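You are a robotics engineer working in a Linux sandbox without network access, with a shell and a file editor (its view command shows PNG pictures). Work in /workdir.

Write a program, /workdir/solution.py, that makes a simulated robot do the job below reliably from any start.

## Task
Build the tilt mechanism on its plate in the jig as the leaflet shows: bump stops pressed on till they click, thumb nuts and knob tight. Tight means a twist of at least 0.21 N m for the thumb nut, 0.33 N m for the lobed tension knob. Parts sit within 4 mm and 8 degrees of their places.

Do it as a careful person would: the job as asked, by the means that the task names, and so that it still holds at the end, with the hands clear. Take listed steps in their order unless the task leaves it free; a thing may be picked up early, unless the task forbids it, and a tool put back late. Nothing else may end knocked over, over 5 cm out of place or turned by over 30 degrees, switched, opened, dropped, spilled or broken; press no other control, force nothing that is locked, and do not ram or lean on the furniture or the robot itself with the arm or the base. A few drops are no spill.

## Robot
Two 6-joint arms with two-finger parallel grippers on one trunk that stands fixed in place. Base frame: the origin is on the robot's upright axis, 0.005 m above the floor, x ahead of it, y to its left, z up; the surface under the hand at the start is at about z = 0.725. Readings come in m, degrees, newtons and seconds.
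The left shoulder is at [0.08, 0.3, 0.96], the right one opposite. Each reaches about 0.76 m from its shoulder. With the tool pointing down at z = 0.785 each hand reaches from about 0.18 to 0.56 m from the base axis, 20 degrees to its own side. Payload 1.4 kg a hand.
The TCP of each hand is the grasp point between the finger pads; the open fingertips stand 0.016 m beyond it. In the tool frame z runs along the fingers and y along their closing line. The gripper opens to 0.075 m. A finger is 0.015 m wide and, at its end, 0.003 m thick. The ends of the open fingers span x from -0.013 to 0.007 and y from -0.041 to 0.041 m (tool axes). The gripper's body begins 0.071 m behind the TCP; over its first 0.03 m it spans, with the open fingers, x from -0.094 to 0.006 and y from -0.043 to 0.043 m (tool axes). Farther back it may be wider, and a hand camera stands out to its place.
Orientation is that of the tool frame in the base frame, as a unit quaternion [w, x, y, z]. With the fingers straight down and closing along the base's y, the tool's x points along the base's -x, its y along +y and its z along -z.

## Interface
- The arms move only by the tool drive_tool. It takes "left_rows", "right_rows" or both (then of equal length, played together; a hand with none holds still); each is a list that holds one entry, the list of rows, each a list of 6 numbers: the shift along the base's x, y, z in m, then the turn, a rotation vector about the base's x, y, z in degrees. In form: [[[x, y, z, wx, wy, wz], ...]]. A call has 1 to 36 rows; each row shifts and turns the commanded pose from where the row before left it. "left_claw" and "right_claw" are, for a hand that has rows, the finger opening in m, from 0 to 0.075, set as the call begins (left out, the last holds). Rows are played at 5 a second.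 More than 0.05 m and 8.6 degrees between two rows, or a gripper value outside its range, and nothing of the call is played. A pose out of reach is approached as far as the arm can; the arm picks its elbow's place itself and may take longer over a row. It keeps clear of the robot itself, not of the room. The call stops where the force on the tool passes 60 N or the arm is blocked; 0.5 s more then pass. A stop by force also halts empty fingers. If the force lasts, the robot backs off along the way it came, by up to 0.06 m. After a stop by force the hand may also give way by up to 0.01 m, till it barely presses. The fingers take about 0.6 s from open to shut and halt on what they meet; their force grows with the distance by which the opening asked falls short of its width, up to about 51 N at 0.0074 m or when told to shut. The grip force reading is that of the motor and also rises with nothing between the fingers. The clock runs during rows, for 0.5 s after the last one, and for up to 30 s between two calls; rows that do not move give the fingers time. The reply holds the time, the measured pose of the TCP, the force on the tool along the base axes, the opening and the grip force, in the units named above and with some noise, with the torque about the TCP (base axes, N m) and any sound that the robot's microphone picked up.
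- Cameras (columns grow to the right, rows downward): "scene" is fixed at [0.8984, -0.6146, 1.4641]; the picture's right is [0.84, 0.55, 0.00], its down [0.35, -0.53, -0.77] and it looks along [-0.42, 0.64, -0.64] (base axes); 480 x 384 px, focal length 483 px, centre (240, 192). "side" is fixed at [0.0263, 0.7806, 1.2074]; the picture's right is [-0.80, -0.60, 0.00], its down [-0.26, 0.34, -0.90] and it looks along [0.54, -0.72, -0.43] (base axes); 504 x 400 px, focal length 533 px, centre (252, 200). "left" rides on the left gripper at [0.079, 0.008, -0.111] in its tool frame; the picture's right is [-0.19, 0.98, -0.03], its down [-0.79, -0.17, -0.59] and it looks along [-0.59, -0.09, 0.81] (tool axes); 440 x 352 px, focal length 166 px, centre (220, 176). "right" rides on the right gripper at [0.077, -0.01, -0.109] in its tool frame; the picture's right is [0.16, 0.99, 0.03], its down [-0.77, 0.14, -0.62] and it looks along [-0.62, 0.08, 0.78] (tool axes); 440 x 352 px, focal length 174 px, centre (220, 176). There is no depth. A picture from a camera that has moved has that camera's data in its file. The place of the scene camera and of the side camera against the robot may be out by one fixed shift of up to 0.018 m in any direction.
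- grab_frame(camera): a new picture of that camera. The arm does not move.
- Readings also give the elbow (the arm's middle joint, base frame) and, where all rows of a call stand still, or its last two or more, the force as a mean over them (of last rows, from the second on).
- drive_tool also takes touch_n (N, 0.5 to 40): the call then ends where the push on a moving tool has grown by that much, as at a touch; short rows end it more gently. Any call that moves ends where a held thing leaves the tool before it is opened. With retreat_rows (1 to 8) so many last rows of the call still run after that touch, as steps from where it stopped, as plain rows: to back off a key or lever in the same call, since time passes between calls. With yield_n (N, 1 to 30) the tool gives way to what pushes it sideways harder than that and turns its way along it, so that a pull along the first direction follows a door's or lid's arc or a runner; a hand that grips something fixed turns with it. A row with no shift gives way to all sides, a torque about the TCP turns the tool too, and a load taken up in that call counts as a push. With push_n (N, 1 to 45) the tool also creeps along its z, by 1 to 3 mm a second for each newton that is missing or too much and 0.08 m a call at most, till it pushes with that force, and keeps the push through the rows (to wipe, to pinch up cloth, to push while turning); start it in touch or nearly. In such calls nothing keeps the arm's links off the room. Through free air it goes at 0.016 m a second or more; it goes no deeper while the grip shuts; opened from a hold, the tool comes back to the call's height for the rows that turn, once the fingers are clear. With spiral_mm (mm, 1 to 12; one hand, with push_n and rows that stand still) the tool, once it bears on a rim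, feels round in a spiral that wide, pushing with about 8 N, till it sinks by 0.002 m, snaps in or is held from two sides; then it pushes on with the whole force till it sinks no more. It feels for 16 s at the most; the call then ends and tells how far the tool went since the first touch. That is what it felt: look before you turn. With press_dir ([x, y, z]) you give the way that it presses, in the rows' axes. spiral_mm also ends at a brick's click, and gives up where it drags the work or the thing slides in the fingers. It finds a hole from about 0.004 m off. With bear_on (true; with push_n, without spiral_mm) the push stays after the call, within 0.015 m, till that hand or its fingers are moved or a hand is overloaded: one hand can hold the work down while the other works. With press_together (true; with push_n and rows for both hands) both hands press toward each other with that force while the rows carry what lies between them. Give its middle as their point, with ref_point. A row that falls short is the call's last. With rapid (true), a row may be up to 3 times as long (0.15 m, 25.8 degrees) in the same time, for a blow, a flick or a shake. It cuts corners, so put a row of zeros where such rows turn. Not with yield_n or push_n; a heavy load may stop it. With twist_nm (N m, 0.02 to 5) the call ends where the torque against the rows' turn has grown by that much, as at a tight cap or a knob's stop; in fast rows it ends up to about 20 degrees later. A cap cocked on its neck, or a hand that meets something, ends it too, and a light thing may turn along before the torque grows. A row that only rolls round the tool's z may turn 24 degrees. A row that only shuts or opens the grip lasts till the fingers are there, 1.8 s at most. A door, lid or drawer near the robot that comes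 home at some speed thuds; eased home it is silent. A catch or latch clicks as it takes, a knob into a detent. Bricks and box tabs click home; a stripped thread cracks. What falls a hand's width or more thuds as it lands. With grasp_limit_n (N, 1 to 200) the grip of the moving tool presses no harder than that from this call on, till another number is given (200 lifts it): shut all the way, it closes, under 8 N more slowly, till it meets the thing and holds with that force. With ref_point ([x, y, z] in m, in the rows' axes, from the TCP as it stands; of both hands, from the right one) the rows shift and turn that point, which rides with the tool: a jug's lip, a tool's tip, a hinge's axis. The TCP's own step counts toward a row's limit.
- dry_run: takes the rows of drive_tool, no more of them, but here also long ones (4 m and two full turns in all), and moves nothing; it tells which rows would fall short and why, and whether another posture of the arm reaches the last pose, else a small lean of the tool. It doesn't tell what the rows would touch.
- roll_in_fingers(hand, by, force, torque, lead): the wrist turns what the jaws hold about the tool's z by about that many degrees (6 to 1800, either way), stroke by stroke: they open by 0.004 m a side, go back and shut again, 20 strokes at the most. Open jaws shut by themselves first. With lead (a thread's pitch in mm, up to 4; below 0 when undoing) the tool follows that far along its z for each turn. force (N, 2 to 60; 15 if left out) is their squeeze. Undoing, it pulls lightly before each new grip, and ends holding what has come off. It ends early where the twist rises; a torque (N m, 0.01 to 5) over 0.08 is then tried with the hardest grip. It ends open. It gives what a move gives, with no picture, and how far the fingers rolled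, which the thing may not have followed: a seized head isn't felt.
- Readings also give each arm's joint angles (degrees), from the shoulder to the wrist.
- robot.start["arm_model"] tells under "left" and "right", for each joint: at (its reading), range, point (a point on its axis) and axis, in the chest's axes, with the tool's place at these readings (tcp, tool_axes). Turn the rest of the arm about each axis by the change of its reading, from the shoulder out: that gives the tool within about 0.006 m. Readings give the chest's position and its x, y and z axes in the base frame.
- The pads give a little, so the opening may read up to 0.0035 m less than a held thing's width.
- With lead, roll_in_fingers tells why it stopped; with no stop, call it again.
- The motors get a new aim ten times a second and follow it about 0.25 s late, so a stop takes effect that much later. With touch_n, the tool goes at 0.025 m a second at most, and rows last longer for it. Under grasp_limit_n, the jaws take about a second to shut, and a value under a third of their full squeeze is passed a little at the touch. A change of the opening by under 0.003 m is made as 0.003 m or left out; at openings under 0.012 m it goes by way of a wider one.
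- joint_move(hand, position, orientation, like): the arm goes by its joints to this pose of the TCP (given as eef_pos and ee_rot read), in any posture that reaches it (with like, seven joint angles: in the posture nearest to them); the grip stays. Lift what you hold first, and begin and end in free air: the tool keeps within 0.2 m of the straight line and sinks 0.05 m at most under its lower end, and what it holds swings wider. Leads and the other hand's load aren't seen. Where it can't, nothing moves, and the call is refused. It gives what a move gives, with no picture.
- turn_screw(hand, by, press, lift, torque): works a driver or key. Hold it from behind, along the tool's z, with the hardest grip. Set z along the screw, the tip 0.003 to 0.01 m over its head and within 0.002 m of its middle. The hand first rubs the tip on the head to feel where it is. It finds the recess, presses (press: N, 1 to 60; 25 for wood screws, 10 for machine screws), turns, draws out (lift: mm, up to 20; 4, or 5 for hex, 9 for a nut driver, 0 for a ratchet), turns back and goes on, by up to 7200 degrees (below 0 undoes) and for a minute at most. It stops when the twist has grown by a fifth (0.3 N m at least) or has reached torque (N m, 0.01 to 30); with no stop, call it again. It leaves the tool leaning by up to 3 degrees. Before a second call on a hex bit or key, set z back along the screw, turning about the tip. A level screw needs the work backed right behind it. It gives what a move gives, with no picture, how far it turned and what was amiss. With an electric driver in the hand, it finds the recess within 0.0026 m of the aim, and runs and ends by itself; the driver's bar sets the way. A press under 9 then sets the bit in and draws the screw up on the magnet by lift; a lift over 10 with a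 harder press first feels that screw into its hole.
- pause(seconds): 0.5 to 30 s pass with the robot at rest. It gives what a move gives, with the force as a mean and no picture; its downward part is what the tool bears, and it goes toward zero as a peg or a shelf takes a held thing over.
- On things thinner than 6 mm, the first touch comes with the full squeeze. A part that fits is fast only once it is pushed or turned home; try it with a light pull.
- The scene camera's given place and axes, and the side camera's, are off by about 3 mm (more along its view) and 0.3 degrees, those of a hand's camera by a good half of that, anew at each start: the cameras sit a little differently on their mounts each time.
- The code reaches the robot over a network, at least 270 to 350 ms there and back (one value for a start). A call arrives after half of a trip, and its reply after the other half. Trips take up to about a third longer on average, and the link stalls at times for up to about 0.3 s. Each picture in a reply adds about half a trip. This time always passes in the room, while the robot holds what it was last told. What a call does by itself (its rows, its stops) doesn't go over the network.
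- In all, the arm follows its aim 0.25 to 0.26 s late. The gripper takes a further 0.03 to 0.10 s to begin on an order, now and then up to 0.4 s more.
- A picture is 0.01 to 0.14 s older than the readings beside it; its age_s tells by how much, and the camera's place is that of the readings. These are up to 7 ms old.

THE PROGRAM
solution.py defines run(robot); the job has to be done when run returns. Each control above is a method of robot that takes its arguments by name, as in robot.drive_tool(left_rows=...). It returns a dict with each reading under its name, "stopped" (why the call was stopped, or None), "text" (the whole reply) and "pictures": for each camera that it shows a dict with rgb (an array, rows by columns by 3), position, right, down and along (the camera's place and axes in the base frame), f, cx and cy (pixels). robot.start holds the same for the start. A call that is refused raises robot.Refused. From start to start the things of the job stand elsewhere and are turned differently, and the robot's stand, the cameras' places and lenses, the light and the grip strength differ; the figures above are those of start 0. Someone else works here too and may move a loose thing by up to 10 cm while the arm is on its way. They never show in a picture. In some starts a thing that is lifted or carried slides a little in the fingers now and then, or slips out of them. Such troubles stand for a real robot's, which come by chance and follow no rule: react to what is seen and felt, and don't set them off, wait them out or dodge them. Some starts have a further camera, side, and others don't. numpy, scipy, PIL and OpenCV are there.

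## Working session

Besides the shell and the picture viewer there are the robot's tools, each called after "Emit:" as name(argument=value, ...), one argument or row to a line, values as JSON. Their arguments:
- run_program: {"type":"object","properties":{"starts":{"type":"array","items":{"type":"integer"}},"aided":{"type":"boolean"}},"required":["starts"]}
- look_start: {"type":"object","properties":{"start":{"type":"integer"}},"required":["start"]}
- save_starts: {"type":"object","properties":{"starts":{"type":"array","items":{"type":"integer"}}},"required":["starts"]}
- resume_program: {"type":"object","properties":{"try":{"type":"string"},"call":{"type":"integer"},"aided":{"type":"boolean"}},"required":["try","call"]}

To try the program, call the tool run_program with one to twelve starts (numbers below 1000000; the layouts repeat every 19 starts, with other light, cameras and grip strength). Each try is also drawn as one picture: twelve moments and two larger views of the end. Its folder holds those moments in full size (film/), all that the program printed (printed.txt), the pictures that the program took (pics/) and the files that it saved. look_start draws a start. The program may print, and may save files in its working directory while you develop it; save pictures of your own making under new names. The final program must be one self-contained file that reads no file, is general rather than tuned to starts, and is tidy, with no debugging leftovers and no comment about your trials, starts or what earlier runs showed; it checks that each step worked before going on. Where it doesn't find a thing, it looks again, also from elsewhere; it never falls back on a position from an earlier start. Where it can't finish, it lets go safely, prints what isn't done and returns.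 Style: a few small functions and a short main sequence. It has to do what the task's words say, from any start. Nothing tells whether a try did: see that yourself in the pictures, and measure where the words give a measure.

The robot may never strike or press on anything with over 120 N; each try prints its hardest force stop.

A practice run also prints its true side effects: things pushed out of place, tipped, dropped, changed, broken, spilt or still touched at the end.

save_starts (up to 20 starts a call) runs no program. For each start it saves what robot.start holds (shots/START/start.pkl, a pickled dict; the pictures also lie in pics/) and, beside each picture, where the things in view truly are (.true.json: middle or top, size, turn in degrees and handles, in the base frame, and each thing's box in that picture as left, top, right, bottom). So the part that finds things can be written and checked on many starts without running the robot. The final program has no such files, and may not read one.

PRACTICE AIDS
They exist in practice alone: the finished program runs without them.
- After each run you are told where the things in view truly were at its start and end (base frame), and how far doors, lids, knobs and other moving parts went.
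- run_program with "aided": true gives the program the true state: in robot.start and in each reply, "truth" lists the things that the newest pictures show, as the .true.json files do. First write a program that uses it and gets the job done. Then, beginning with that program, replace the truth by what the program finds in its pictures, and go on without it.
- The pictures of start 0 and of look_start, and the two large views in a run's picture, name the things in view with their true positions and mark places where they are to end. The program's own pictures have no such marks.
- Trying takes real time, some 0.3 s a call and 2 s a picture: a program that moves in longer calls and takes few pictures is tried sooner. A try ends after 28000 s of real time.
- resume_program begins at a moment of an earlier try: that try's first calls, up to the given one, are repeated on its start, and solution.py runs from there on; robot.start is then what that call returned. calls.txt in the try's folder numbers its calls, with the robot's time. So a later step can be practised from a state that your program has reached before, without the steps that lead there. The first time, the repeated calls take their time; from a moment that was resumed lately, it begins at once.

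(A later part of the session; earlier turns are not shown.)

```bash
cd /workdir && cat src/g_plan.py src/h_find.py
```

```text
from f_hand import *
# ---------------------------------------------------------------- choosing how to move a part

PAD = 8 * Z
LEANS, HEADINGS = np.r_[-40:44:4., 44:66:2.], np.arange(-180, 180, 12.)
ATTITUDES = tool_pose(0 * Z, *np.meshgrid(HEADINGS, LEANS)).reshape(-1, 4, 4)
Way = namedtuple("Way", "cost hand grasp width hold goal", defaults=[np.inf] + [None] * 5)
# How far the closing fingers swivel a part, and how far their pads sit off its middle; a set is used if those before give no way.
ROUGHNESS = [[(0, 0)], [(0, -4), (0, 4), (-20, 0), (20, 0)], [(angle, offset) for angle in (0, -20, 20, -38, 38) for offset in (-8, -4, 0, 6)]]


def cheapest(ways):
    return min(ways, key=lambda way: way.cost, default=Way())


def lean_of(tool):
    return 180 - tilt_of(tool)


def grasps(kind, pose):
    """For each grip the tool poses round a part, and the width that they meet."""
    for line, point, width in kind.grips:
        axis, headings, slant = pose[:3, :3] @ (Z if line is None else line), HEADINGS, np.eye(4)
        if line is None and abs(axis[2]) < 0.99:
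            headings = heading_of(axis) + np.array([0, 180])
        elif line is not None:
            headings, slant = heading_of(axis) + np.array([90, -90]), turn(unit(np.cross(axis, Z)), np.degrees(np.arcsin(axis[2].clip(-1, 1))))
        if tilt_of(slant) < 40:
            tools = tool_pose(0 * Z, *np.meshgrid(headings, LEANS)).reshape(-1, 4, 4)
            yield shift(carry(pose, point)) @ slant @ tools @ shift(-PAD), width


def strain(hand, tools):
    """What speaks against these tool poses for the arm; infinite where they or the room above them are out of reach."""
    slack, elbow = np.minimum(hand.slack(tools), hand.slack(raised(tools, 40)) + 2), hand.angles(tools)[..., 2]
    return np.where(slack < 4, np.inf, np.maximum(25 - slack, 0) ** 2 / 200 + np.maximum(65 - elbow, 0) ** 2 / 700)


def clearance(hand, ground, tools, gap):
    """How far the hand could sink from these poses, and a cost for things that stand close by."""
    tips, rest = hand.points(gap)
    room = np.minimum(ground.headroom(tools, tips, 1) - 1.5, ground.headroom(tools, rest, 3) - 2)
    near = [ground.headroom(tools, points, margin) - np.minimum(room, 0) for points, margin in ((tips, 4), (rest, 9))]
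    return room, np.clip(-near[0] / 3, 0, 1.5) + np.clip(-near[1] / 5, 0, 1.5)


def opening(hand, ground, tool, width):
    """The widest useful opening of the fingers for which there is room at this pose."""
    gaps = width + np.array([24, 18, 12, 8])
    rooms, crowds = np.array([clearance(hand, ground, tool, gap) for gap in gaps]).T
    return gaps[np.argmin(crowds + np.maximum(-rooms, 0) + np.arange(4) / 4)]


def picks(hand, ground, kind, pose, offset):
    """The ways in which a hand can take a part; the pads sit off the middle by the offset, or more on a wide part."""
    ways = []
    for tools, width in grasps(kind, pose):
        tools = shift(offset * max(width / 22, 1) * np.cross(tools[:, :3, 1], Z)) @ tools
        costs = strain(hand, tools) + (lean_of(tools) / 40) ** 2
        tools, costs = tools[costs < np.inf], costs[costs < np.inf]
        room, crowd = clearance(hand, ground, tools, width + 10)
        lifts = np.maximum(-room, 0)
        bites = np.abs(tools[:, 2, :3]) @ [6, 0, 8] - lifts
        ways += [Way(cost, hand, tool, width, inv(tool) @ pose)
                 for cost, tool in zip((costs + crowd + lifts / 5)[bites > 3], raised(tools, lifts)[bites > 3])]
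    return ways


def placing(way, ground, goals, costs, bound):
    """The way with the best of these goals for its part; none if it costs over the bound."""
    tools, best = goals @ inv(way.hold), Way(bound)
    costs = way.cost + costs + strain(way.hand, tools) + (lean_of(tools) / 40) ** 2 + np.where(lean_of(tools) > 72, np.inf, 0)
    for some in np.array_split(np.argsort(costs), len(costs) // 60 + 1)[:12]:
        if costs[some[0]] < best.cost:
            rooms, crowds = np.array([clearance(way.hand, ground, tools[some], way.width + more) for more in (0, 8)]).swapaxes(0, 1)
            totals = np.where(rooms.min(0) < -1, np.inf, costs[some] + crowds.mean(0))
            if totals.min() < best.cost:
                best = way._replace(cost=totals.min(), goal=goals[some[totals.argmin()]])
    return best


def best_way(ways, ground, kind, goals_for):
    """The cheapest of these picks together with a placing; goals_for gives the goals and their costs for a hand and hold."""
    best, tried = Way(), set()
    for way in ways:
        likeness = way.hand, way.width, *(way.hold[:3, 2:] if kind.round else way.hold).round(1).ravel()
        if way.cost < best.cost and likeness not in tried:
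            tried.add(likeness)
            goals, costs = goals_for(way.hand, way.hold)
            if len(goals):
                best = cheapest([best, placing(way, ground, goals, costs, best.cost)])
    return best


def stroke(hand, ground, seat):
    """The longest run of poses through which the upright tool can turn a threaded part clockwise, by whole lobes if it has any."""
    _, point, width = seat.kind.grips[0]
    place = carry(seat.pose, point + PAD + 3 * Z)
    tools = tool_pose(place, heading_of(place - hand.shoulder) + np.arange(120, -121, -6), np.zeros(41))
    free = (hand.slack(tools) > 5) & (clearance(hand, ground, tools, width + 12)[1] < 1)
    runs = [run[free[run]] for run in np.split(np.arange(41), np.flatnonzero(~free))]
    run = max(runs, key=len)
    return tools[run if seat.kind.round else run[:(len(run) - 1) // 10 * 10 + 1]]


def onto(seat, ground):
    """Goals on a seat; the tool needs to stand upright and a long stroke to turn a thread, and had better stand so elsewhere."""
    goals, strokes = seat.pose @ seat.kind.twins, {}

    def goals_for(hand, hold):
        leans = lean_of(goals @ inv(hold))
        if seat.kind not in TORQUES:
            return goals, np.where(leans < 40, (leans / 16) ** 2, np.inf)
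        if hand not in strokes:
            strokes[hand] = len(stroke(hand, ground, seat))
        return goals, np.where(leans < 9, (leans / 3) ** 2, np.inf) + ((18 / strokes[hand]) ** 4 if strokes[hand] > 9 else np.inf)
    return goals_for


def free_spots(hands, ground, kind):
    """Level places with room for a part, and a cost for the things round them."""
    spots = plan_points(np.arange(-320, 200, 15.), np.arange(-440, 440, 15.), 0).reshape(-1, 3)
    spots[:, 2] = ground.height(spots)
    radius = int(kind.size[:2].max() / 2)
    free = (ground.height(spots, radius + 14) == ground.height(spots, -radius - 8)) & np.isin(spots[:, 2], (0, TABLE))
    ahead = place_of(hands[0].belief.to_base(shift(spots)))[:, 0]
    by_lever = (np.abs(spots[:, 0] - 110) < 55 + radius) & (np.abs(spots[:, 1] - 56) < 35 + radius)
    spots = spots[free & ~by_lever & (ahead > 250) & (ahead < 560)]
    crowd = sum(np.clip(ground.height(spots, radius + more) - spots[:, 2], 0, 30) / 50 for more in (25, 45))
    return spots, crowd + 3 * (spots[:, 2] < 0)


def ease(hand, ground, places, lean):
    """What speaks against reaching out to these places with the tool at this lean."""
    tools = tool_pose(places + 20 * Z, heading_of(places - hand.shoulder), lean + 0 * places[:, 0])
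    return strain(hand, tools) + np.clip(-clearance(hand, ground, tools, 30)[0], 0, 2 + lean / 10)


def aside(kind, spots, spot_costs, outward=None, dead_ends=()):
    """Goals on many of the cheapest spots and a few others.

    The part stands there, or else it lies unlike in the dead ends and with its top against the spot's outward direction.
    """
    some = np.argsort(spot_costs)[np.unique((np.linspace(0, 0.99, 80) ** 2 * len(spots)).astype(int))]
    lying = outward is not None
    ups = (kind.rests[kind.rests[:, 2, 2] < 0.5] if lying else kind.twins)[:, 2, :3]
    ups = np.unique(carry(kind.twins[:len(SPINS)], ups).reshape(-1, 3).round(4), axis=0)

    def goals_for(hand, hold):
        poses = ATTITUDES @ hold
        off = np.degrees(np.arccos((poses[:, 2, :3] @ ups.T).max(1).clip(-1, 1)))
        off = np.minimum(off, np.abs(tilt_of(poses) - 90)) if lying and kind.round else off
        poses, off = kind.set_down(poses[off < kind.sway]), off[off < kind.sway]
        drops = np.maximum(1 - carry(poses @ inv(hold), np.concatenate(hand.points(20)))[..., 2].min(1), 0)
        poses, costs = raised(poses, drops), 3 * (off / kind.sway) ** 2 + np.where(drops < 1 + 4 * lying, drops / 2, np.inf)
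        costs = spot_costs[some, None] + costs + sum(20 * likeness_of(poses, end) for end in dead_ends)
        if lying:
            facing = outward[some] @ poses[:, :3, 2].T
            costs = costs + 8 * (1 - np.abs(facing) if kind.reversible else 1 + facing) + 25 * (tilt_of(poses) > 135)
        return (shift(spots[some])[:, None] @ poses).reshape(-1, 4, 4), costs.ravel()
    return goals_for


def likeness_of(poses, other):
    return np.exp(-np.sum((poses - other)[..., :3, :3] ** 2, (-1, -2)))


def all_picks(hands, ground, part, roughness=ROUGHNESS[0]):
    """The picks of both hands, the best first; those like one that has failed on this part cost more."""
    ways = []
    for angle, offset in roughness:
        pose = shift(part.middle) @ turn(Z, angle) @ shift(-part.middle) @ part.pose
        for way in sum((picks(hand, ground, part.kind, pose, offset) for hand in hands), []):
            doubt = abs(angle) / 15 + (offset / 4) ** 2 + sum(2.5 * likeness_of(way.grasp, failure) for failure in part.failures)
            ways.append(way._replace(cost=way.cost + doubt))
    return sorted(ways, key=lambda way: way.cost)


def upright_way(hands, rest, part, seat, ways):
    """The best of these picks that ends on the seat, or else where the part stands better; tells also which of the two."""
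    direct = best_way(ways, rest, part.kind, onto(seat, rest)) if seat else Way()
    if direct.cost < 6 or part.kind in (COVER, LEVER, PIN) or not ways:
        return direct, True
    spots, costs = free_spots(hands, rest, part.kind)
    at_seat = [best_way(all_picks([hand], rest, Part(part.kind, seat.pose)), rest, part.kind, onto(seat, rest)).cost
               if seat else 0 for hand in hands]
    onward = np.min([ease(hand, rest, spots, 0) + cost for hand, cost in zip(hands, at_seat)], 0) - min(*at_seat, 99)
    standing = best_way(ways, rest, part.kind, aside(part.kind, spots, costs + onward.clip(0, 12)))
    return (direct, True) if direct.cost < standing.cost + 4 + 2 * part.moves else (standing, False)


def lying_way(hands, rest, part, seat, ways):
    """The best of these picks that lays the part down so that the next move can stand it up."""
    spots, costs = free_spots(hands, rest, part.kind)
    eases = np.array([ease(hand, rest, spots, 48) for hand in hands])
    outward, tried = unit((spots - np.array([hand.shoulder for hand in hands])[eases.argmin(0)]) * [1, 1, 0]), []
    for _ in range(6):
        goals_for = aside(part.kind, spots, costs + 2 * eases.min(0).clip(0, 12), outward, [way.goal for way in tried])
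        way = best_way(ways, rest, part.kind, goals_for)
        laid = Part(part.kind, way.goal)
        if not way.hand or upright_way(hands, rest, laid, seat, all_picks(hands, rest, laid))[0].hand:
            return way
        tried.append(way)
    return tried[part.moves % 6]


def plan(hands, rest, part, seat=None):
    """The next move of a part toward its seat, and whether it ends there. With no seat, the part is only to be stood up."""
    plans = []
    for roughness in ROUGHNESS:
        ways = all_picks(hands, rest, part, roughness)
        way, last = upright_way(hands, rest, part, seat, ways)
        if not way.hand and not last:
            way = lying_way(hands, rest, part, seat, ways)
        plans.append((way, last))
        if way.cost < 25:
            break
    return min(plans, key=lambda pair: pair[0].cost)
from g_plan import *
# ---------------------------------------------------------------- finding parts in the pictures

CELL, TILE = 3, 24
PALE = (BUSH, SLEEVE, DISC, PIN, LEVER)
EASIEST_FIRST = [LEVER, PIN, COVER, KNOB, DISC, TENSION_SPRING, STOP, NUT, SMALL_SPRING, BUSH, SLEEVE]
BORE_MOUTHS = {SLEEVE: (0, 30), KNOB: (0,)}
RESTING, LEANING = np.diag([3, 3, 0.7, 2, 2, 10]) ** 2, np.diag([3, 3, 3, 10, 10, 10]) ** 2


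def grain(view):
    """For each pixel the direction of the edge there as a doubled angle, faint ones fading out, and whether it is free."""
    if not hasattr(view, "grain"):
        smooth = cv2.GaussianBlur(view.rgb, (0, 0), 0.7)
        slope = (cv2.Sobel(smooth, -1, 1, 0) + 1j * cv2.Sobel(smooth, -1, 0, 1)) / 8
        energy = np.sum(np.abs(slope) ** 2, -1)
        doubled = np.sum(slope ** 2, -1) / (energy + 12 + 4 * np.median(energy)) * view.free
        view.grain = np.dstack([127 * doubled.real, 127 * doubled.imag, view.free]).astype(np.int8)
    return view.grain


def edge_scores(shape, poses, shifts, views):
    """How well a shape's edges run along the pictures' edges, from -1 to 1, for each pose with each shift.

    Edges in the shape's main direction count less, as any straight line would match those.
    """
    total, weight = np.zeros((2, len(poses), len(shifts)))
    for view in views:
        owner, points, normals, length = shape.edges(poses, view)
        local = np.float32((points - place_of(view.pose)) @ view.pose[:3, :3]).T[:, :, None] + np.float32(shifts @ view.pose[:3, :3]).T[:, None]
        pixels = np.float32(view.focal) * local[:2] / np.maximum(local[2], 1) + np.float32(view.centre + 0.5)[:, None, None]
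        image = grain(view)
        found = image[pixels[1].clip(0, len(image) - 1).astype(int), pixels[0].clip(0, image.shape[1] - 1).astype(int)]
        shares = np.float32((owner == np.arange(len(poses))[:, None]) * np.minimum(length, 8))
        doubled = (normals @ [1, 1j]) ** 2
        bias = (shares @ doubled / (shares.sum(1) + 1))[owner]
        bias /= np.maximum(np.abs(bias) / 0.3, 1)
        doubled = np.complex64((doubled - bias) / (1 - np.abs(bias) ** 2) / 127)[:, None]
        total += shares @ (found[..., 0] * doubled.real + found[..., 1] * doubled.imag)
        weight += shares @ found[..., 2]
    return total / (weight + 25)


def bore_scores(kind, poses, shifts, views):
    """How clearly the bores that face the views show as dark spots, from 0 to 1, for each pose with each shift."""
    total, weight = np.zeros((2, len(poses), len(shifts)))
    for view, height in product(views, BORE_MOUTHS.get(kind, ())):
        rings = carry(poses, loft(circle(6), (3.5, height), (13.5, height)).reshape(-1, 3))[:, None] + shifts[:, None]
        facing = np.sum(unit(place_of(view.pose) - rings[:, :, 0]) * poses[:, None, :3, 2], -1) * np.sign(height - 1)
        pixels = view.project(rings)
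        light = np.log(sample(view.rgb, pixels).mean(-1) + 4)
        share = np.maximum(facing - 0.2, 0) * view.shows(pixels).all(-1)
        total += share * np.clip((np.median(light[..., 6:], -1) - light[..., :6].min(-1) - 0.25) / 0.5, 0, 1)
        weight += share
    return total / (weight + 0.05)


def match(kind, poses, shifts, views):
    return edge_scores(kind.shape, poses, shifts, views) + 0.3 * bore_scores(kind, poses, shifts, views)


def best_matches(kind, poses, shifts, views):
    """The best few of these poses and the best that points the other way, each with its best shift and its score."""
    scores = match(kind, poses, shifts, views)
    order = np.argsort(-scores.max(1))
    reverse = order[poses[order, :3, 2] @ poses[order[0], :3, 2] < -0.5]
    return [(scores[i].max(), shift(shifts[scores[i].argmax()]) @ poses[i]) for i in dict.fromkeys([*order[:3], *reverse[:1]])]


def colours_at(view, pixels):
    red, green, blue = np.log(sample(cv2.blur(view.rgb, (3, 3)), pixels).clip(3) / view.hand.white).T
    return np.float32(np.c_[red - green, green - blue, np.log(np.exp([red, green, blue]).mean(0))])


def score_of(kind, pose, views):
    """How well the views show a part at this pose; the wrong colour halves the score."""
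    inside = carry(pose, 0.25 * kind.middle + 0.75 * kind.shape.points)
    share = sum(kind.coloured(colours_at(view, view.project(inside))).mean() / len(views) for view in views)
    return match(kind, pose[None], np.zeros((1, 3)), views)[0, 0] * min(0.5 + 1.7 * share, 1)


def settle(kind, pose, views, doubt=RESTING):
    """A guess of a part's pose fitted to the views, with its score."""
    pose = fit_shape(kind.shape, pose, views, doubt, (4, 3, 2, 1.5))[0]
    return score_of(kind, pose, views), pose


def locate(part, view, reach=9):
    """A part's score and pose in a new view, near where it was thought to be; farther if the view shows little of the jig."""
    kind, poses, views, reach = part.kind, part.pose[None], [view], reach + 8 * (view.agree < 80)
    if kind not in (COVER, *HOMES):
        poses = np.r_[poses, part.rests]
    steps = np.linspace(-reach, reach, reach + 1)
    guesses = best_matches(kind, poses, plan_points(steps, steps, 0).reshape(-1, 3), views)
    found = [settle(kind, pose, views) for _, pose in [(part.score, part.pose)] + guesses]
    found = [(score, kind.nearest_twin(pose, part.pose)) for score, pose in found]
    return max(found, key=lambda guess: guess[0] + 0.12 * (abs(guess[1][2, 2] - part.pose[2, 2]) < 0.2) + upright_bonus(guess[1]))


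def upright_bonus(pose):
    return 0.06 * (tilt_of(pose) < 10)


def best_views(views, point, ground, count=4):
    """The nearest views in which nothing that is known stands before this point."""
    good = []
    for view in views:
        sight = place_of(view.pose) - point
        ray = point + unit(sight) * np.arange(24, 140, 2.)[:, None]
        if view.depth(point) > 60 and view.shows(view.project(point)) and np.all(ray[:, 2] > ground.height(ray)):
            good.append((norm(sight), view))
    return [view for _, view in sorted(good, key=lambda pair: pair[0])[:count]]


class Search:
    """A search for parts among the cells of a level grid that are marked as open."""

    def __init__(self, views, cells, open_cells):
        self.views, self.cells, self.open, self.seen = views, cells, open_cells, []
        self.found, self.untried = defaultdict(list), defaultdict(open_cells.copy)
        self.cells[..., 2] = BARE.floor(cells)
        points = self.cells + 6 * Z
        for view in views:
            shown = np.nonzero(view.shows(view.project(points)) & (view.depth(points) > 40))
            pixels = view.project(points[shown])
            edges = grain(view)[..., :2] / np.float32(127)
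            cornered = cv2.blur(norm(edges, axis=-1), (15, 15)) - norm(cv2.blur(edges, (15, 15)), axis=-1)
            weights = (200 / norm(points[shown] - place_of(view.pose), axis=-1)) ** 4
            self.seen.append((shown, colours_at(view, pixels), sample(cornered, pixels) > 0.12, np.float32(weights)))

    def likely(self, kind):
        """How much of what the pictures show round each cell looks like this kind, or at least like some small thing."""
        votes, total = np.zeros((2,) + self.cells.shape[:2])
        for shown, colours, cornered, weights in self.seen:
            votes[shown] += weights * np.maximum(kind.coloured(colours) * (cornered if kind in PALE else 1), 0.22 * cornered)
            total[shown] += weights
        window = (int(kind.size.min() / CELL / 2) | 1,) * 2
        likely = cv2.blur(votes / (total + 0.1) * self.open, (31, 31) if kind is COVER else window) * self.open
        return likely * np.where(self.cells[..., 2] < 0, 0.5, 1) if kind is COVER else likely

    def guesses(self, kind, ground, least):
        """For each patch of likely cells that has not been tried yet the best few ways to lie there, each with its score."""
        likely = self.likely(kind) * (ground.height(self.cells, 2) < self.cells[..., 2] + (16 if kind is COVER else 2))
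        least *= {COVER: 1.6 * likely.max(), SMALL_SPRING: 0.5}.get(kind, 1)
        for _ in range(200):
            index = np.unravel_index((likely * self.untried[kind]).argmax(), likely.shape)
            if likely[index] < max(least, 0.15):
                break
            peak = self.cells[index]
            patch = (norm((self.cells - peak)[..., :2], axis=-1) < TILE / 2 + 1) & self.untried[kind]
            shifts, self.untried[kind][patch] = self.cells[patch & (likely > 0.3 * likely[index])] - peak, False
            yield best_matches(kind, shift(peak) @ kind.rests, shifts, best_views(self.views, peak + 10 * Z, ground))

    def find(self, kind, count, parts, least):
        """Guesses at the so many parts of a kind that are missing, where they are at least this likely; the best first."""
        ground, found = Ground(solids_of(parts)), self.found[kind]
        if kind in HOMES:
            score, pose = settle(kind, HOMES[kind], best_views(self.views, carry(HOMES[kind], kind.middle), ground))
            found.append((2 * score, pose))
        if not any(kind in HOMES and part.sure for part in apart(kind, found, parts)):
            for patch in sorted(self.guesses(kind, ground, least), key=lambda patch: -patch[0][0])[:2 * count + 4]:
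                views = best_views(self.views, carry(patch[0][1], kind.middle), ground)
                found += [settle(kind, pose, views) for _, pose in patch]
        return apart(kind, found, parts)


def apart(kind, found, parts):
    """The fair ones of these scored poses as parts, the best first, without those that overlap the jig or another part."""
    kept = []
    for score, pose in sorted(found, key=lambda guess: -guess[0] - upright_bonus(guess[1])):
        part = Part(kind, pose, score)
        sunk = kind not in HOMES and part.middle[2] < BARE.height(part.middle, -1) + 2
        if score > kind.sure_score / 2 and not sunk and not any(part.overlaps(other) for other in parts + kept):
            kept.append(part)
    return kept
```

```bash
cd /workdir && cat src/i_bench.py src/j_work.py src/k_fit.py
```

```text
from h_find import *
# ---------------------------------------------------------------- moving about the bench

# Tool poses for a look round: x and y in the base frame, heading, lean and roll, for the left hand.
STATIONS = [(320, 300, 0, -15, 0), (360, 460, 30, 15, 100), (560, 420, 15, 30, 100), (640, 420, 10, 40, 100),
            (520, 420, 15, 15, 100), (520, 300, 0, 0, 100), (520, 140, -20, 15, 70), (600, 260, -5, 30, 0),
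            (600, 100, -20, 30, -100), (480, 100, -25, 0, -100), (280, 140, -35, -15, -70), (320, 180, -25, -15, -35),
            (360, 220, -15, -15, -35)]
PARKING = (270, 430, 30, 0, 0)
BEAM = block((0, 178), (-700, 700), (0, 865))
TABLE_EDGE, WIDE_OPEN, HOVER = 190, 99, 40


class Bench:
    """The hands and the parts as far as they are known; ghosts are parts that turned out not to be there."""

    def __init__(self, robot):
        self.belief, self.parts, self.ghosts, self.failures, self.surveys, self.stale = Belief(), [], [], [], 0, True
        self.hands = [Hand(robot, self.belief, side) for side in ("left", "right")]
        scene = robot.start["pictures"]["scene"]
        found = self.belief.to_base(search_jig(View(scene, self.belief.to_jig(camera_pose(scene))), 200))
        self.belief.mean[:4] = np.r_[place_of(found), turn_of(found)[2]]
        self.home = None

    def ground(self, *without):
        beam = carry(self.belief.to_jig(np.eye(4)), BEAM / self.belief.size)
        return Ground([beam] + solids_of(part for part in self.parts if part not in without))

    def station(self, hand, x, y, heading, lean, roll, height=135):
        sign = 1 if hand.side == "left" else -1
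        pose = tool_pose([x, sign * y, self.belief.mean[2] + height], sign * heading, lean) @ turn(Z, sign * roll)
        return self.belief.to_jig(pose)

    def park(self, hand):
        if not hand.parked:
            self.cross(hand, self.station(hand, *PARKING, height=190))
        hand.parked = True

    def travel(self, hand, goal, gap=None, exact=True):
        """Cross over to a goal, with the other hand out of the way."""
        self.park(self.hands[hand is self.hands[0]])
        hand.parked = False
        if not self.cross(hand, goal, gap, exact) and exact:
            raise Failed(f"the {hand.side} hand did not get through")

    def cross(self, hand, goal, gap=None, exact=False):
        """Go up as far as needed, across, and down to the goal; tells whether the hand got through."""
        gaps = np.unique(np.linspace(hand.gap, hand.gap if gap is None else min(gap, 80), 3).round())
        points = np.concatenate(sum(map(hand.points, gaps), []))[::2]
        if hand.part:
            points = np.r_[points, carry(hand.hold, hand.part.kind.shape.points)]
        low = line(hand.side, hand.aim, self.belief.reading(hand.side, goal))
        lifts = 12 - self.ground(hand.part).headroom(np.array([self.belief.tool(hand.side, aim) for aim in low]), points, 14)
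        steps_apart = np.abs(np.arange(len(low)) - np.arange(len(low))[:, None])
        high = raised(low, np.max(lifts - 5 * np.maximum(steps_apart - 2, 0), 1).clip(0))
        up, down = (paced(np.array(ends), 150) * int(norm(ends[0] - ends[1]) > 2) for ends in ((low[0], high[0]), (high[-1], low[-1])))
        if up and gap is not None and not hand.follow(up):
            return False
        path = up * (gap is None) + paced(high, 200) + down
        return hand.glide(path[:-1] + [low[-1]], gap) if exact else hand.follow(path, gap=gap)

    def look(self, hand):
        if hand.part:
            hand.part.pose = hand.pose @ hand.hold
        return hand.look(solids_of(part for part in self.parts if part.fitted or part is hand.part))

    def look_round(self, hand):
        """Pictures from all of a hand's stations, which lie a little differently each time."""
        views, change = [], np.array([-12, -10, 0, 0, 0, 8]) * (self.surveys % 3)
        for station in STATIONS:
            self.travel(hand, self.station(hand, *(np.r_[station, 135] + change)), WIDE_OPEN, exact=False)
            views.append(self.look(hand))
        if hand.white is None:
            table = plan_points(np.arange(-230, -150, 10.), np.arange(-400, 400, 10.), TABLE).reshape(-1, 3)
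            hand.white = np.median(np.concatenate([
                sample(view.rgb, view.project(table))[view.shows(view.project(table)) & (view.depth(table) > 30)] for view in views]), 0)
        return views

    def survey(self):
        """Look the whole bench over with both hands, and find the loose parts anew."""
        self.belief.doubt_jig(8)
        views = [view for hand in sorted(self.hands, key=lambda hand: hand.parked) for view in self.look_round(hand)]
        if self.home is None:
            self.home = self.belief.to_base(np.eye(4))
        self.parts = [part for part in self.parts if part.fitted]
        self.search(views)
        self.ghosts, self.surveys, self.stale = [], self.surveys + 1, False

    def lose(self, part, *ghosts):
        self.parts.remove(part)
        self.ghosts, self.stale = self.ghosts + list(ghosts), True

    def loose(self):
        return [part for part in self.parts if not part.fitted]

    def missing(self, *kinds):
        return sum(seat.kind in kinds for seat in SEATS) - sum(part.kind in kinds for part in self.parts)

    def search(self, views):
        """Find what is missing, in front of the leaflet and on the table: first what is plain, then the rest from close by."""
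        cells = plan_points(np.arange(-380, 430, CELL), np.arange(-600, 600, CELL), 0)
        base = carry(self.belief.to_base(np.eye(4)), cells * self.belief.size)
        x, y, _ = np.moveaxis(carry(inv(self.home), base) / self.belief.size, -1, 0)
        search = Search(views, cells, (base[..., 0] > TABLE_EDGE) & (x < np.where(np.abs(y) < 245, 220, 290)) & (np.abs(y) < 530))
        for kind in filter(self.missing, EASIEST_FIRST):
            self.parts += [part for part in self.guesses(search, kind, 0.5) if part.sure][:self.missing(kind)]
        for kind in filter(self.missing, EASIEST_FIRST):
            for part in self.guesses(search, kind, 0.2)[:self.missing(kind) + 3]:
                if self.missing(kind) and (part.sure or self.confirms(part)):
                    self.parts.append(part)

    def guesses(self, search, kind, least):
        return search.find(kind, self.missing(kind), self.parts + [ghost for ghost in self.ghosts if ghost.kind is kind], least)

    def confirms(self, part):
        """Whether a picture from as close as a hand gets shows this part."""
        ground, ways = self.ground(), []
        backs, leans = np.reshape(np.meshgrid([20, 50, 100, 170], [-20, 0, 20, 40]), (2, -1))
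        for hand in self.hands:
            tools = tool_pose(70 * Z - np.outer(backs, X), 0 * leans, leans)
            tools = shift(part.middle) @ turn(Z, heading_of(part.middle - hand.shoulder)) @ tools
            tools = raised(tools, np.maximum(15 - ground.headroom(tools, np.concatenate(hand.points(78)), 14), 0))
            costs = strain(hand, tools) + norm(place_of(tools) - part.middle, axis=1) / 20
            ways.append(Way(costs.min(), hand, tools[costs.argmin()]))
        way = cheapest(ways)
        if way.cost == np.inf:
            return False
        self.travel(way.hand, way.grasp, WIDE_OPEN, exact=False)
        part.score, part.pose = locate(part, self.look(way.hand), 5)
        return part.score > 0.75 * part.kind.sure_score and not any(map(part.overlaps, self.parts))
from i_bench import *
# ---------------------------------------------------------------- taking and putting down

STUD_HANDLE = Kind("long stud", MIRROR, 0, Shape([drum(8, 0, 99)]), [(None, 62 * Z, 8)], SPINS, [SPINS[:1]])


def feel_hold(bench, hand, lifted=True):
    """Look how the part sits in the fingers; it can slide between the pads, once lifted most of all downward."""
    if hand.gap < 3:
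        raise Failed(f"the {hand.part.kind.name} has slipped out")
    view, tool, kind = bench.look(hand).without([LONG_STUD_SOLID]), hand.pose, hand.part.kind
    start, down = tool @ hand.hold, np.r_[-tool[2, :3], 0, 0, 0]
    slides = np.array([x * tool[:3, 0] - z * Z for x in (0, -2, 2, -4, 4) for z in (0, -2, 2, 3.5, 5, 6.5, 8)])
    scores = edge_scores(kind.shape, start[None], slides, [view])[0]
    if scores.max() > scores[0] + 0.15:
        start = shift(slides[scores.argmax()]) @ start
    steps = np.r_[np.diag([0.4, 0.2, 0.3, 0.5, 1.5, 0.5]), [1.5 * down if lifted else np.r_[np.cross(down[:3], Y), 0, 0, 0]]]
    pad = tool @ shift(PAD)
    spread = step_between(start, np.array([pad @ nudge(step) @ inv(pad) @ start for step in steps]))
    hand.hold = inv(tool) @ fit_shape(kind.shape, start, [view], spread.T @ spread)[0]


def find_under(bench, hand, part):
    """Look for a part under the hand, where it is thought to lie; returns the view."""
    before, view = copy(part), bench.look(hand)
    part.score, part.pose = locate(part, view)
    if part.score < min(part.kind.sure_score / 2, 0.3):
        bench.lose(part, before)
        raise Failed(f"the {part.kind.name} is not where it was")
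    if norm(part.middle - before.middle) > 6 or norm(turn_of(part.pose @ inv(before.pose))) > 9:
        raise Failed(f"the {part.kind.name} lies otherwise than thought")
    return view


def take(bench, way, part):
    """Find a part under the hand, take it the planned way and lift it a little."""
    hand, kind, before = way.hand, part.kind, copy(part)
    gap = opening(hand, bench.ground(part), way.grasp, way.width)
    bench.travel(hand, raised(way.grasp, HOVER), gap)
    view = find_under(bench, hand, part)
    grasp = shift((part.middle - before.middle) * [1, 1, 0]) @ way.grasp
    hand.move(raised(grasp, 25), raised(grasp, 6))
    part.pose = kind.nearest_twin(settle(kind, part.pose, [view, bench.look(hand)])[1], before.pose)
    hand.home_in(shift((part.middle - before.middle) * [1, 1, 0]) @ way.grasp, 1.2)
    hand.go(rest=4, gap=0)
    if not (-9.5 if kind is STOP else -5.5) < hand.gap - way.width < 2.5:
        hand.go(rest=2, gap=gap)
        raise Failed(f"the {kind.name} is not between the fingers")
    hand.part, hand.hold = part, centred(inv(hand.pose) @ part.pose, way.hold, kind)
    feel_hold(bench, hand, lifted=False)
    hand.droop_doubt = 2
    hand.move(raised(hand.pose, 25), speed=50)


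def centred(hold, planned, kind):
    """The hold once the pads have drawn the part to their middle and squared it up."""
    pad = carry(inv(planned), PAD)
    line = hold[:3, :3] @ planned[1, :3]
    if kind.round and abs(planned[1, 2]) < 0.5:
        line = unit(Y - hold[1, 2] * hold[:3, 2])
    square = turn(np.degrees(np.cross(line * np.sign(line[1]), Y)))
    at = carry(hold, pad)
    return shift(at * [1, 0, 1]) @ square @ shift(-at) @ hold


def let_go(hand, width):
    """Ease off, open the fingers and rise from the part."""
    if hand.part:
        hand.part.pose, hand.part = hand.pose @ hand.hold, None
    tool = hand.pose
    hand.go(raised(tool, -1), speed=40)
    hand.go(rest=2, gap=width + 8)
    hand.droop_doubt = 2
    hand.land(raised(tool, 25), speed=40)
    hand.go(raised(tool, HOVER), gap=width + 24)


def set_aside(bench, way):
    """Put the held part down on its spot."""
    hand, part = way.hand, way.hand.part
    bench.travel(hand, raised(way.goal @ inv(hand.hold), 15))
    feel_hold(bench, hand)
    tool = way.goal @ inv(hand.hold)
    hand.home_in(raised(tool, 4), 2)
    hand.go(raised(tool, -2.5), speed=15)
    let_go(hand, way.width)
    rests = np.array([part.kind.nearest_twin(rest, part.pose) for rest in part.rests])
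    part.pose = rests[likeness_of(rests, part.pose).argmax()]
    part.score, part.pose = locate(part, bench.look(hand))


def put_back(bench, way):
    """Free the hand of a part that could not be fitted; one that has slipped out is to be looked for."""
    hand = way.hand
    if hand.gap > 3 and bench.cross(hand, raised(way.grasp, 15), exact=True):
        hand.go(raised(way.grasp, -1), speed=15)
    else:
        bench.lose(hand.part)
    let_go(hand, way.width)


def drag_jig(bench, way, target, turning):
    """Lead the hand that holds the jig on, in short stages, till the jig is at this pose in the base frame."""
    hand, belief = way.hand, bench.belief
    for _ in range(9):
        step, before = step_between(np.eye(4), belief.to_jig(target)), hand.pose
        if norm(step[:3]) < 5:
            break
        lead = place_of(belief.tool(hand.side, hand.aim) - before) + step[:3] * min(50 / norm(step[:3]), 1)
        hand.go(stepped(way.grasp, np.r_[lead[:2], 0, 0, 0, step[5].clip(-turning, turning)]), speed=30, rest=2)
        belief.mean[[0, 1, 3]] += step_between(belief.to_base(before), belief.to_base(hand.pose))[[0, 1, 5]]
        belief.doubt_jig(5)
        bench.look(hand)
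    hand.go(way.grasp, speed=60)


def slide_jig(bench, places):
    """Take the jig by its cover or long stud and slide it to each x, y and heading; only the cover can turn it."""
    belief = bench.belief
    targets = np.array([shift([x, y, belief.mean[2]]) @ turn(Z, heading) for x, y, heading in places])
    covers = [part for part in bench.parts if part.kind is COVER and part.fitted]
    ways = all_picks(bench.hands, bench.ground(*covers), covers[0] if covers else Part(STUD_HANDLE, shift([*LONG_STUD, 0])))
    way = cheapest(way._replace(cost=way.cost + strain(way.hand, belief.to_jig(targets) @ way.grasp).clip(0, 99).sum()) for way in ways)
    if not way.hand:
        raise Failed("the jig can't be reached")
    bench.travel(way.hand, raised(way.grasp, 50), way.width + 24)
    bench.look(way.hand)
    way.hand.home_in(way.grasp, 1.5)
    way.hand.go(rest=3, gap=0)
    for target in targets:
        drag_jig(bench, way, target, 8 * len(covers))
    let_go(way.hand, way.width + 16)
    belief.doubt_jig(3)
    bench.look(way.hand)
    bench.stale, bench.failures = True, []
from j_work import *
# ---------------------------------------------------------------- fitting

PECKS = plan_points(np.arange(-4, 4.1, 0.5), np.arange(-4, 4.1, 0.5), 0).reshape(-1, 3)
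# The mean of so many readings of the twist has to pass the torque by so much, as the joints' friction shows in them.
TWIST_MARGINS = {1: 0.25, 3: 0.12, 8: 0.06}


def offset_from(hand, goal):
    return place_of(hand.pose @ hand.hold - goal)


def is_down(hand, goal, height):
    """Whether the part is still held, in line with its goal and less than this height over it."""
    offset = offset_from(hand, goal)
    return hand.gap > 3 and norm(offset[:2]) < 4.5 and offset[2] < height


def pecks(bench, hand, seat, goal):
    """Press the held part on the rim of its seat again and again, each time where the way in is most likely to be."""
    odds = 1 / (2 + np.sum(PECKS ** 2, 1)) ** 2
    bench.travel(hand, raised(goal @ inv(hand.hold), seat.rim + 12))
    for attempt in range(12):
        if attempt % 3 == 0 or hand.gap < 3:
            feel_hold(bench, hand)
        tool = shift(PECKS[odds.argmax()]) @ goal @ inv(hand.hold)
        hand.home_in(raised(tool, seat.rim + 4))
        hand.land(raised(tool, seat.rim - 1.5))
        odds *= 1 - 0.8 * np.exp(-np.sum((PECKS - offset_from(hand, goal))[:, :2] ** 2, 1) / 1.2)
        hand.press(min(seat.force, 6), radius=(0, 3, 5)[attempt % 3])
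        yield tool
        hand.go(raised(tool, seat.rim + 9), speed=50)
        bench.belief.doubt_jig(0.25)
    raise Failed(f"the {hand.part.kind.name} does not go on")


def lower(hand, goal, tool, height):
    """Bring the held part down in stages to this height over its goal, rubbing it off any shoulder that it catches on."""
    for _ in range(6):
        stage = max(offset_from(hand, goal)[2] - 20, height)
        hand.land(raised(tool, stage), speed=30)
        if offset_from(hand, goal)[2] > stage + 6.5:
            hand.go(raised(tool, offset_from(hand, goal)[2] - 1), speed=50)
            hand.press(LIGHT, radius=4)
        elif stage == height:
            return


def push_down(hand, seat, goal, tool):
    """Lower a part that is over its rim and press it home; tells whether it got there."""
    lower(hand, goal, tool, -1.5)
    hand.press(seat.force)
    return is_down(hand, goal, min(seat.rim / 2.5, 5))


def swing_cover(bench, hand, seat):
    """Swing the cover round the long stud till its other holes find their studs."""
    lower(hand, seat.pose, seat.pose @ inv(hand.hold), 20)
    feel_hold(bench, hand)
    for angle in (0, 0.6, -0.6, 0, 1.2, -1.2, 1.8, -1.8):
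        tool = shift([*LONG_STUD, 0]) @ turn(Z, angle) @ inv(shift([*LONG_STUD, 0])) @ seat.pose @ inv(hand.hold)
        hand.land(raised(tool, 18), speed=30)
        hand.land(raised(tool, 10))
        hand.press(seat.force)
        if is_down(hand, seat.pose, 9) and push_down(hand, seat, seat.pose, tool):
            return True
    return False


def slide_on(bench, hand, seat, goal):
    """Get the held part over the rim of its seat and down to its goal."""
    for tool in pecks(bench, hand, seat, goal):
        if seat.force > 6 and not is_down(hand, goal, seat.rim - 2.5):
            hand.press(seat.force)
        if is_down(hand, goal, seat.rim - 2.5):
            if swing_cover(bench, hand, seat) if seat.kind is COVER else push_down(hand, seat, goal, tool):
                return


def press_till_click(hand, forces):
    for force in forces:
        if "snap" not in hand.heard:
            hand.press(force, shake=force < 25)
    return "snap" in hand.heard


def click_home(bench, hand, seat):
    """Press a bump stop that stands on its peg with the shut fingertips till it clicks."""
    top = hand.pose @ shift(carry(inv(hand.pose) @ seat.pose, seat.kind.size * Z) - 16.5 * Z)
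    for _ in range(3):
        hand.move(raised(top, 25), gap=0)
        bench.look(hand)
        hand.home_in(raised(top, 4))
        hand.go(raised(top, -3), speed=10)
        clicked = press_till_click(hand, (35, 45, 53))
        hand.go(raised(top, HOVER), speed=60)
        if clicked:
            return
    raise Failed("the bump stop does not click")


def arc_path(hand, tools):
    return paced(np.array([hand.aim] + [hand.belief.reading(hand.side, tool) for tool in tools]), 60)


def start_thread(bench, hand, seat, tools):
    """Set the held nut or knob on its stud and turn it till it holds against a light pull."""
    goal = seat.pose @ turn(Z, heading_of((tools[0] @ hand.hold)[:3, 0]))
    for tool in pecks(bench, hand, seat, goal):
        arc = tools @ inv(tools[0]) @ raised(tool, offset_from(hand, goal)[2] - 1)
        path = arc_path(hand, arc)
        hand.follow(path, hand.bearing(path, 3))
        hand.land(arc[-1])
        low = offset_from(hand, goal)[2]
        hand.land(raised(arc[-1], 11), speed=25)
        if is_down(hand, goal, low + 4):
            hand.go(raised(arc[-1], 1.5), speed=30)
            hand.part.pose, hand.part = hand.pose @ hand.hold, None
            return
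        hand.follow(arc_path(hand, raised(arc[::-1], 11)))


def feels_tight(hand, tools, torque):
    """Turn on in small steps; tells whether the twist stays clearly over this torque."""
    twists = []
    for tool in tools:
        hand.go(tool)
        twists.append(hand.read("ft_torque")[2])
        if any(sum(twists[-count:]) > count * (torque + margin) for count, margin in TWIST_MARGINS.items()):
            return True
    return False


def tighten(bench, hand, seat, tools):
    """Turn a nut or knob down its thread, stroke by stroke; once it resists, try with a new grip whether it is tight."""
    torque, resists = TORQUES[seat.kind], False
    for _ in range(1200 // len(tools)):
        way_back = tools[likeness_of(tools, hand.pose).argmax()::-1]
        hand.glide([hand.aim] * 3 + arc_path(hand, way_back), gap=seat.kind.size[0] + 11)
        bench.look(hand)
        if norm(place_of(hand.pose - tools[0])) > 2:
            hand.home_in(tools[0], 2)
        hand.go(rest=3, gap=0)
        if hand.gap < seat.kind.size[0] / 2:
            break
        if resists and feels_tight(hand, tools[1:9], torque):
            return
        through = hand.follow(arc_path(hand, tools[8 * resists:]), twist_nm=torque + 0.04)
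        resists = not through or hand.read("ft_torque")[2] > torque
    let_go(hand, seat.kind.size[0])
    raise Failed(f"the {seat.kind.name} does not get tight")


def insert(bench, way, seat):
    """Put the held part on its seat and make it fast."""
    hand, part = way.hand, way.hand.part
    hand.heard = ""
    if part.kind in TORQUES:
        tools = stroke(hand, bench.ground(part), seat)
        start_thread(bench, hand, seat, tools)
        tighten(bench, hand, seat, tools)
    else:
        slide_on(bench, hand, seat, way.goal)
    fast = part.kind is not STOP or press_till_click(hand, (15, 22))
    let_go(hand, way.width)
    if not fast:
        click_home(bench, hand, seat)
    part.fitted, part.pose = True, way.goal
    bench.look(hand)
```

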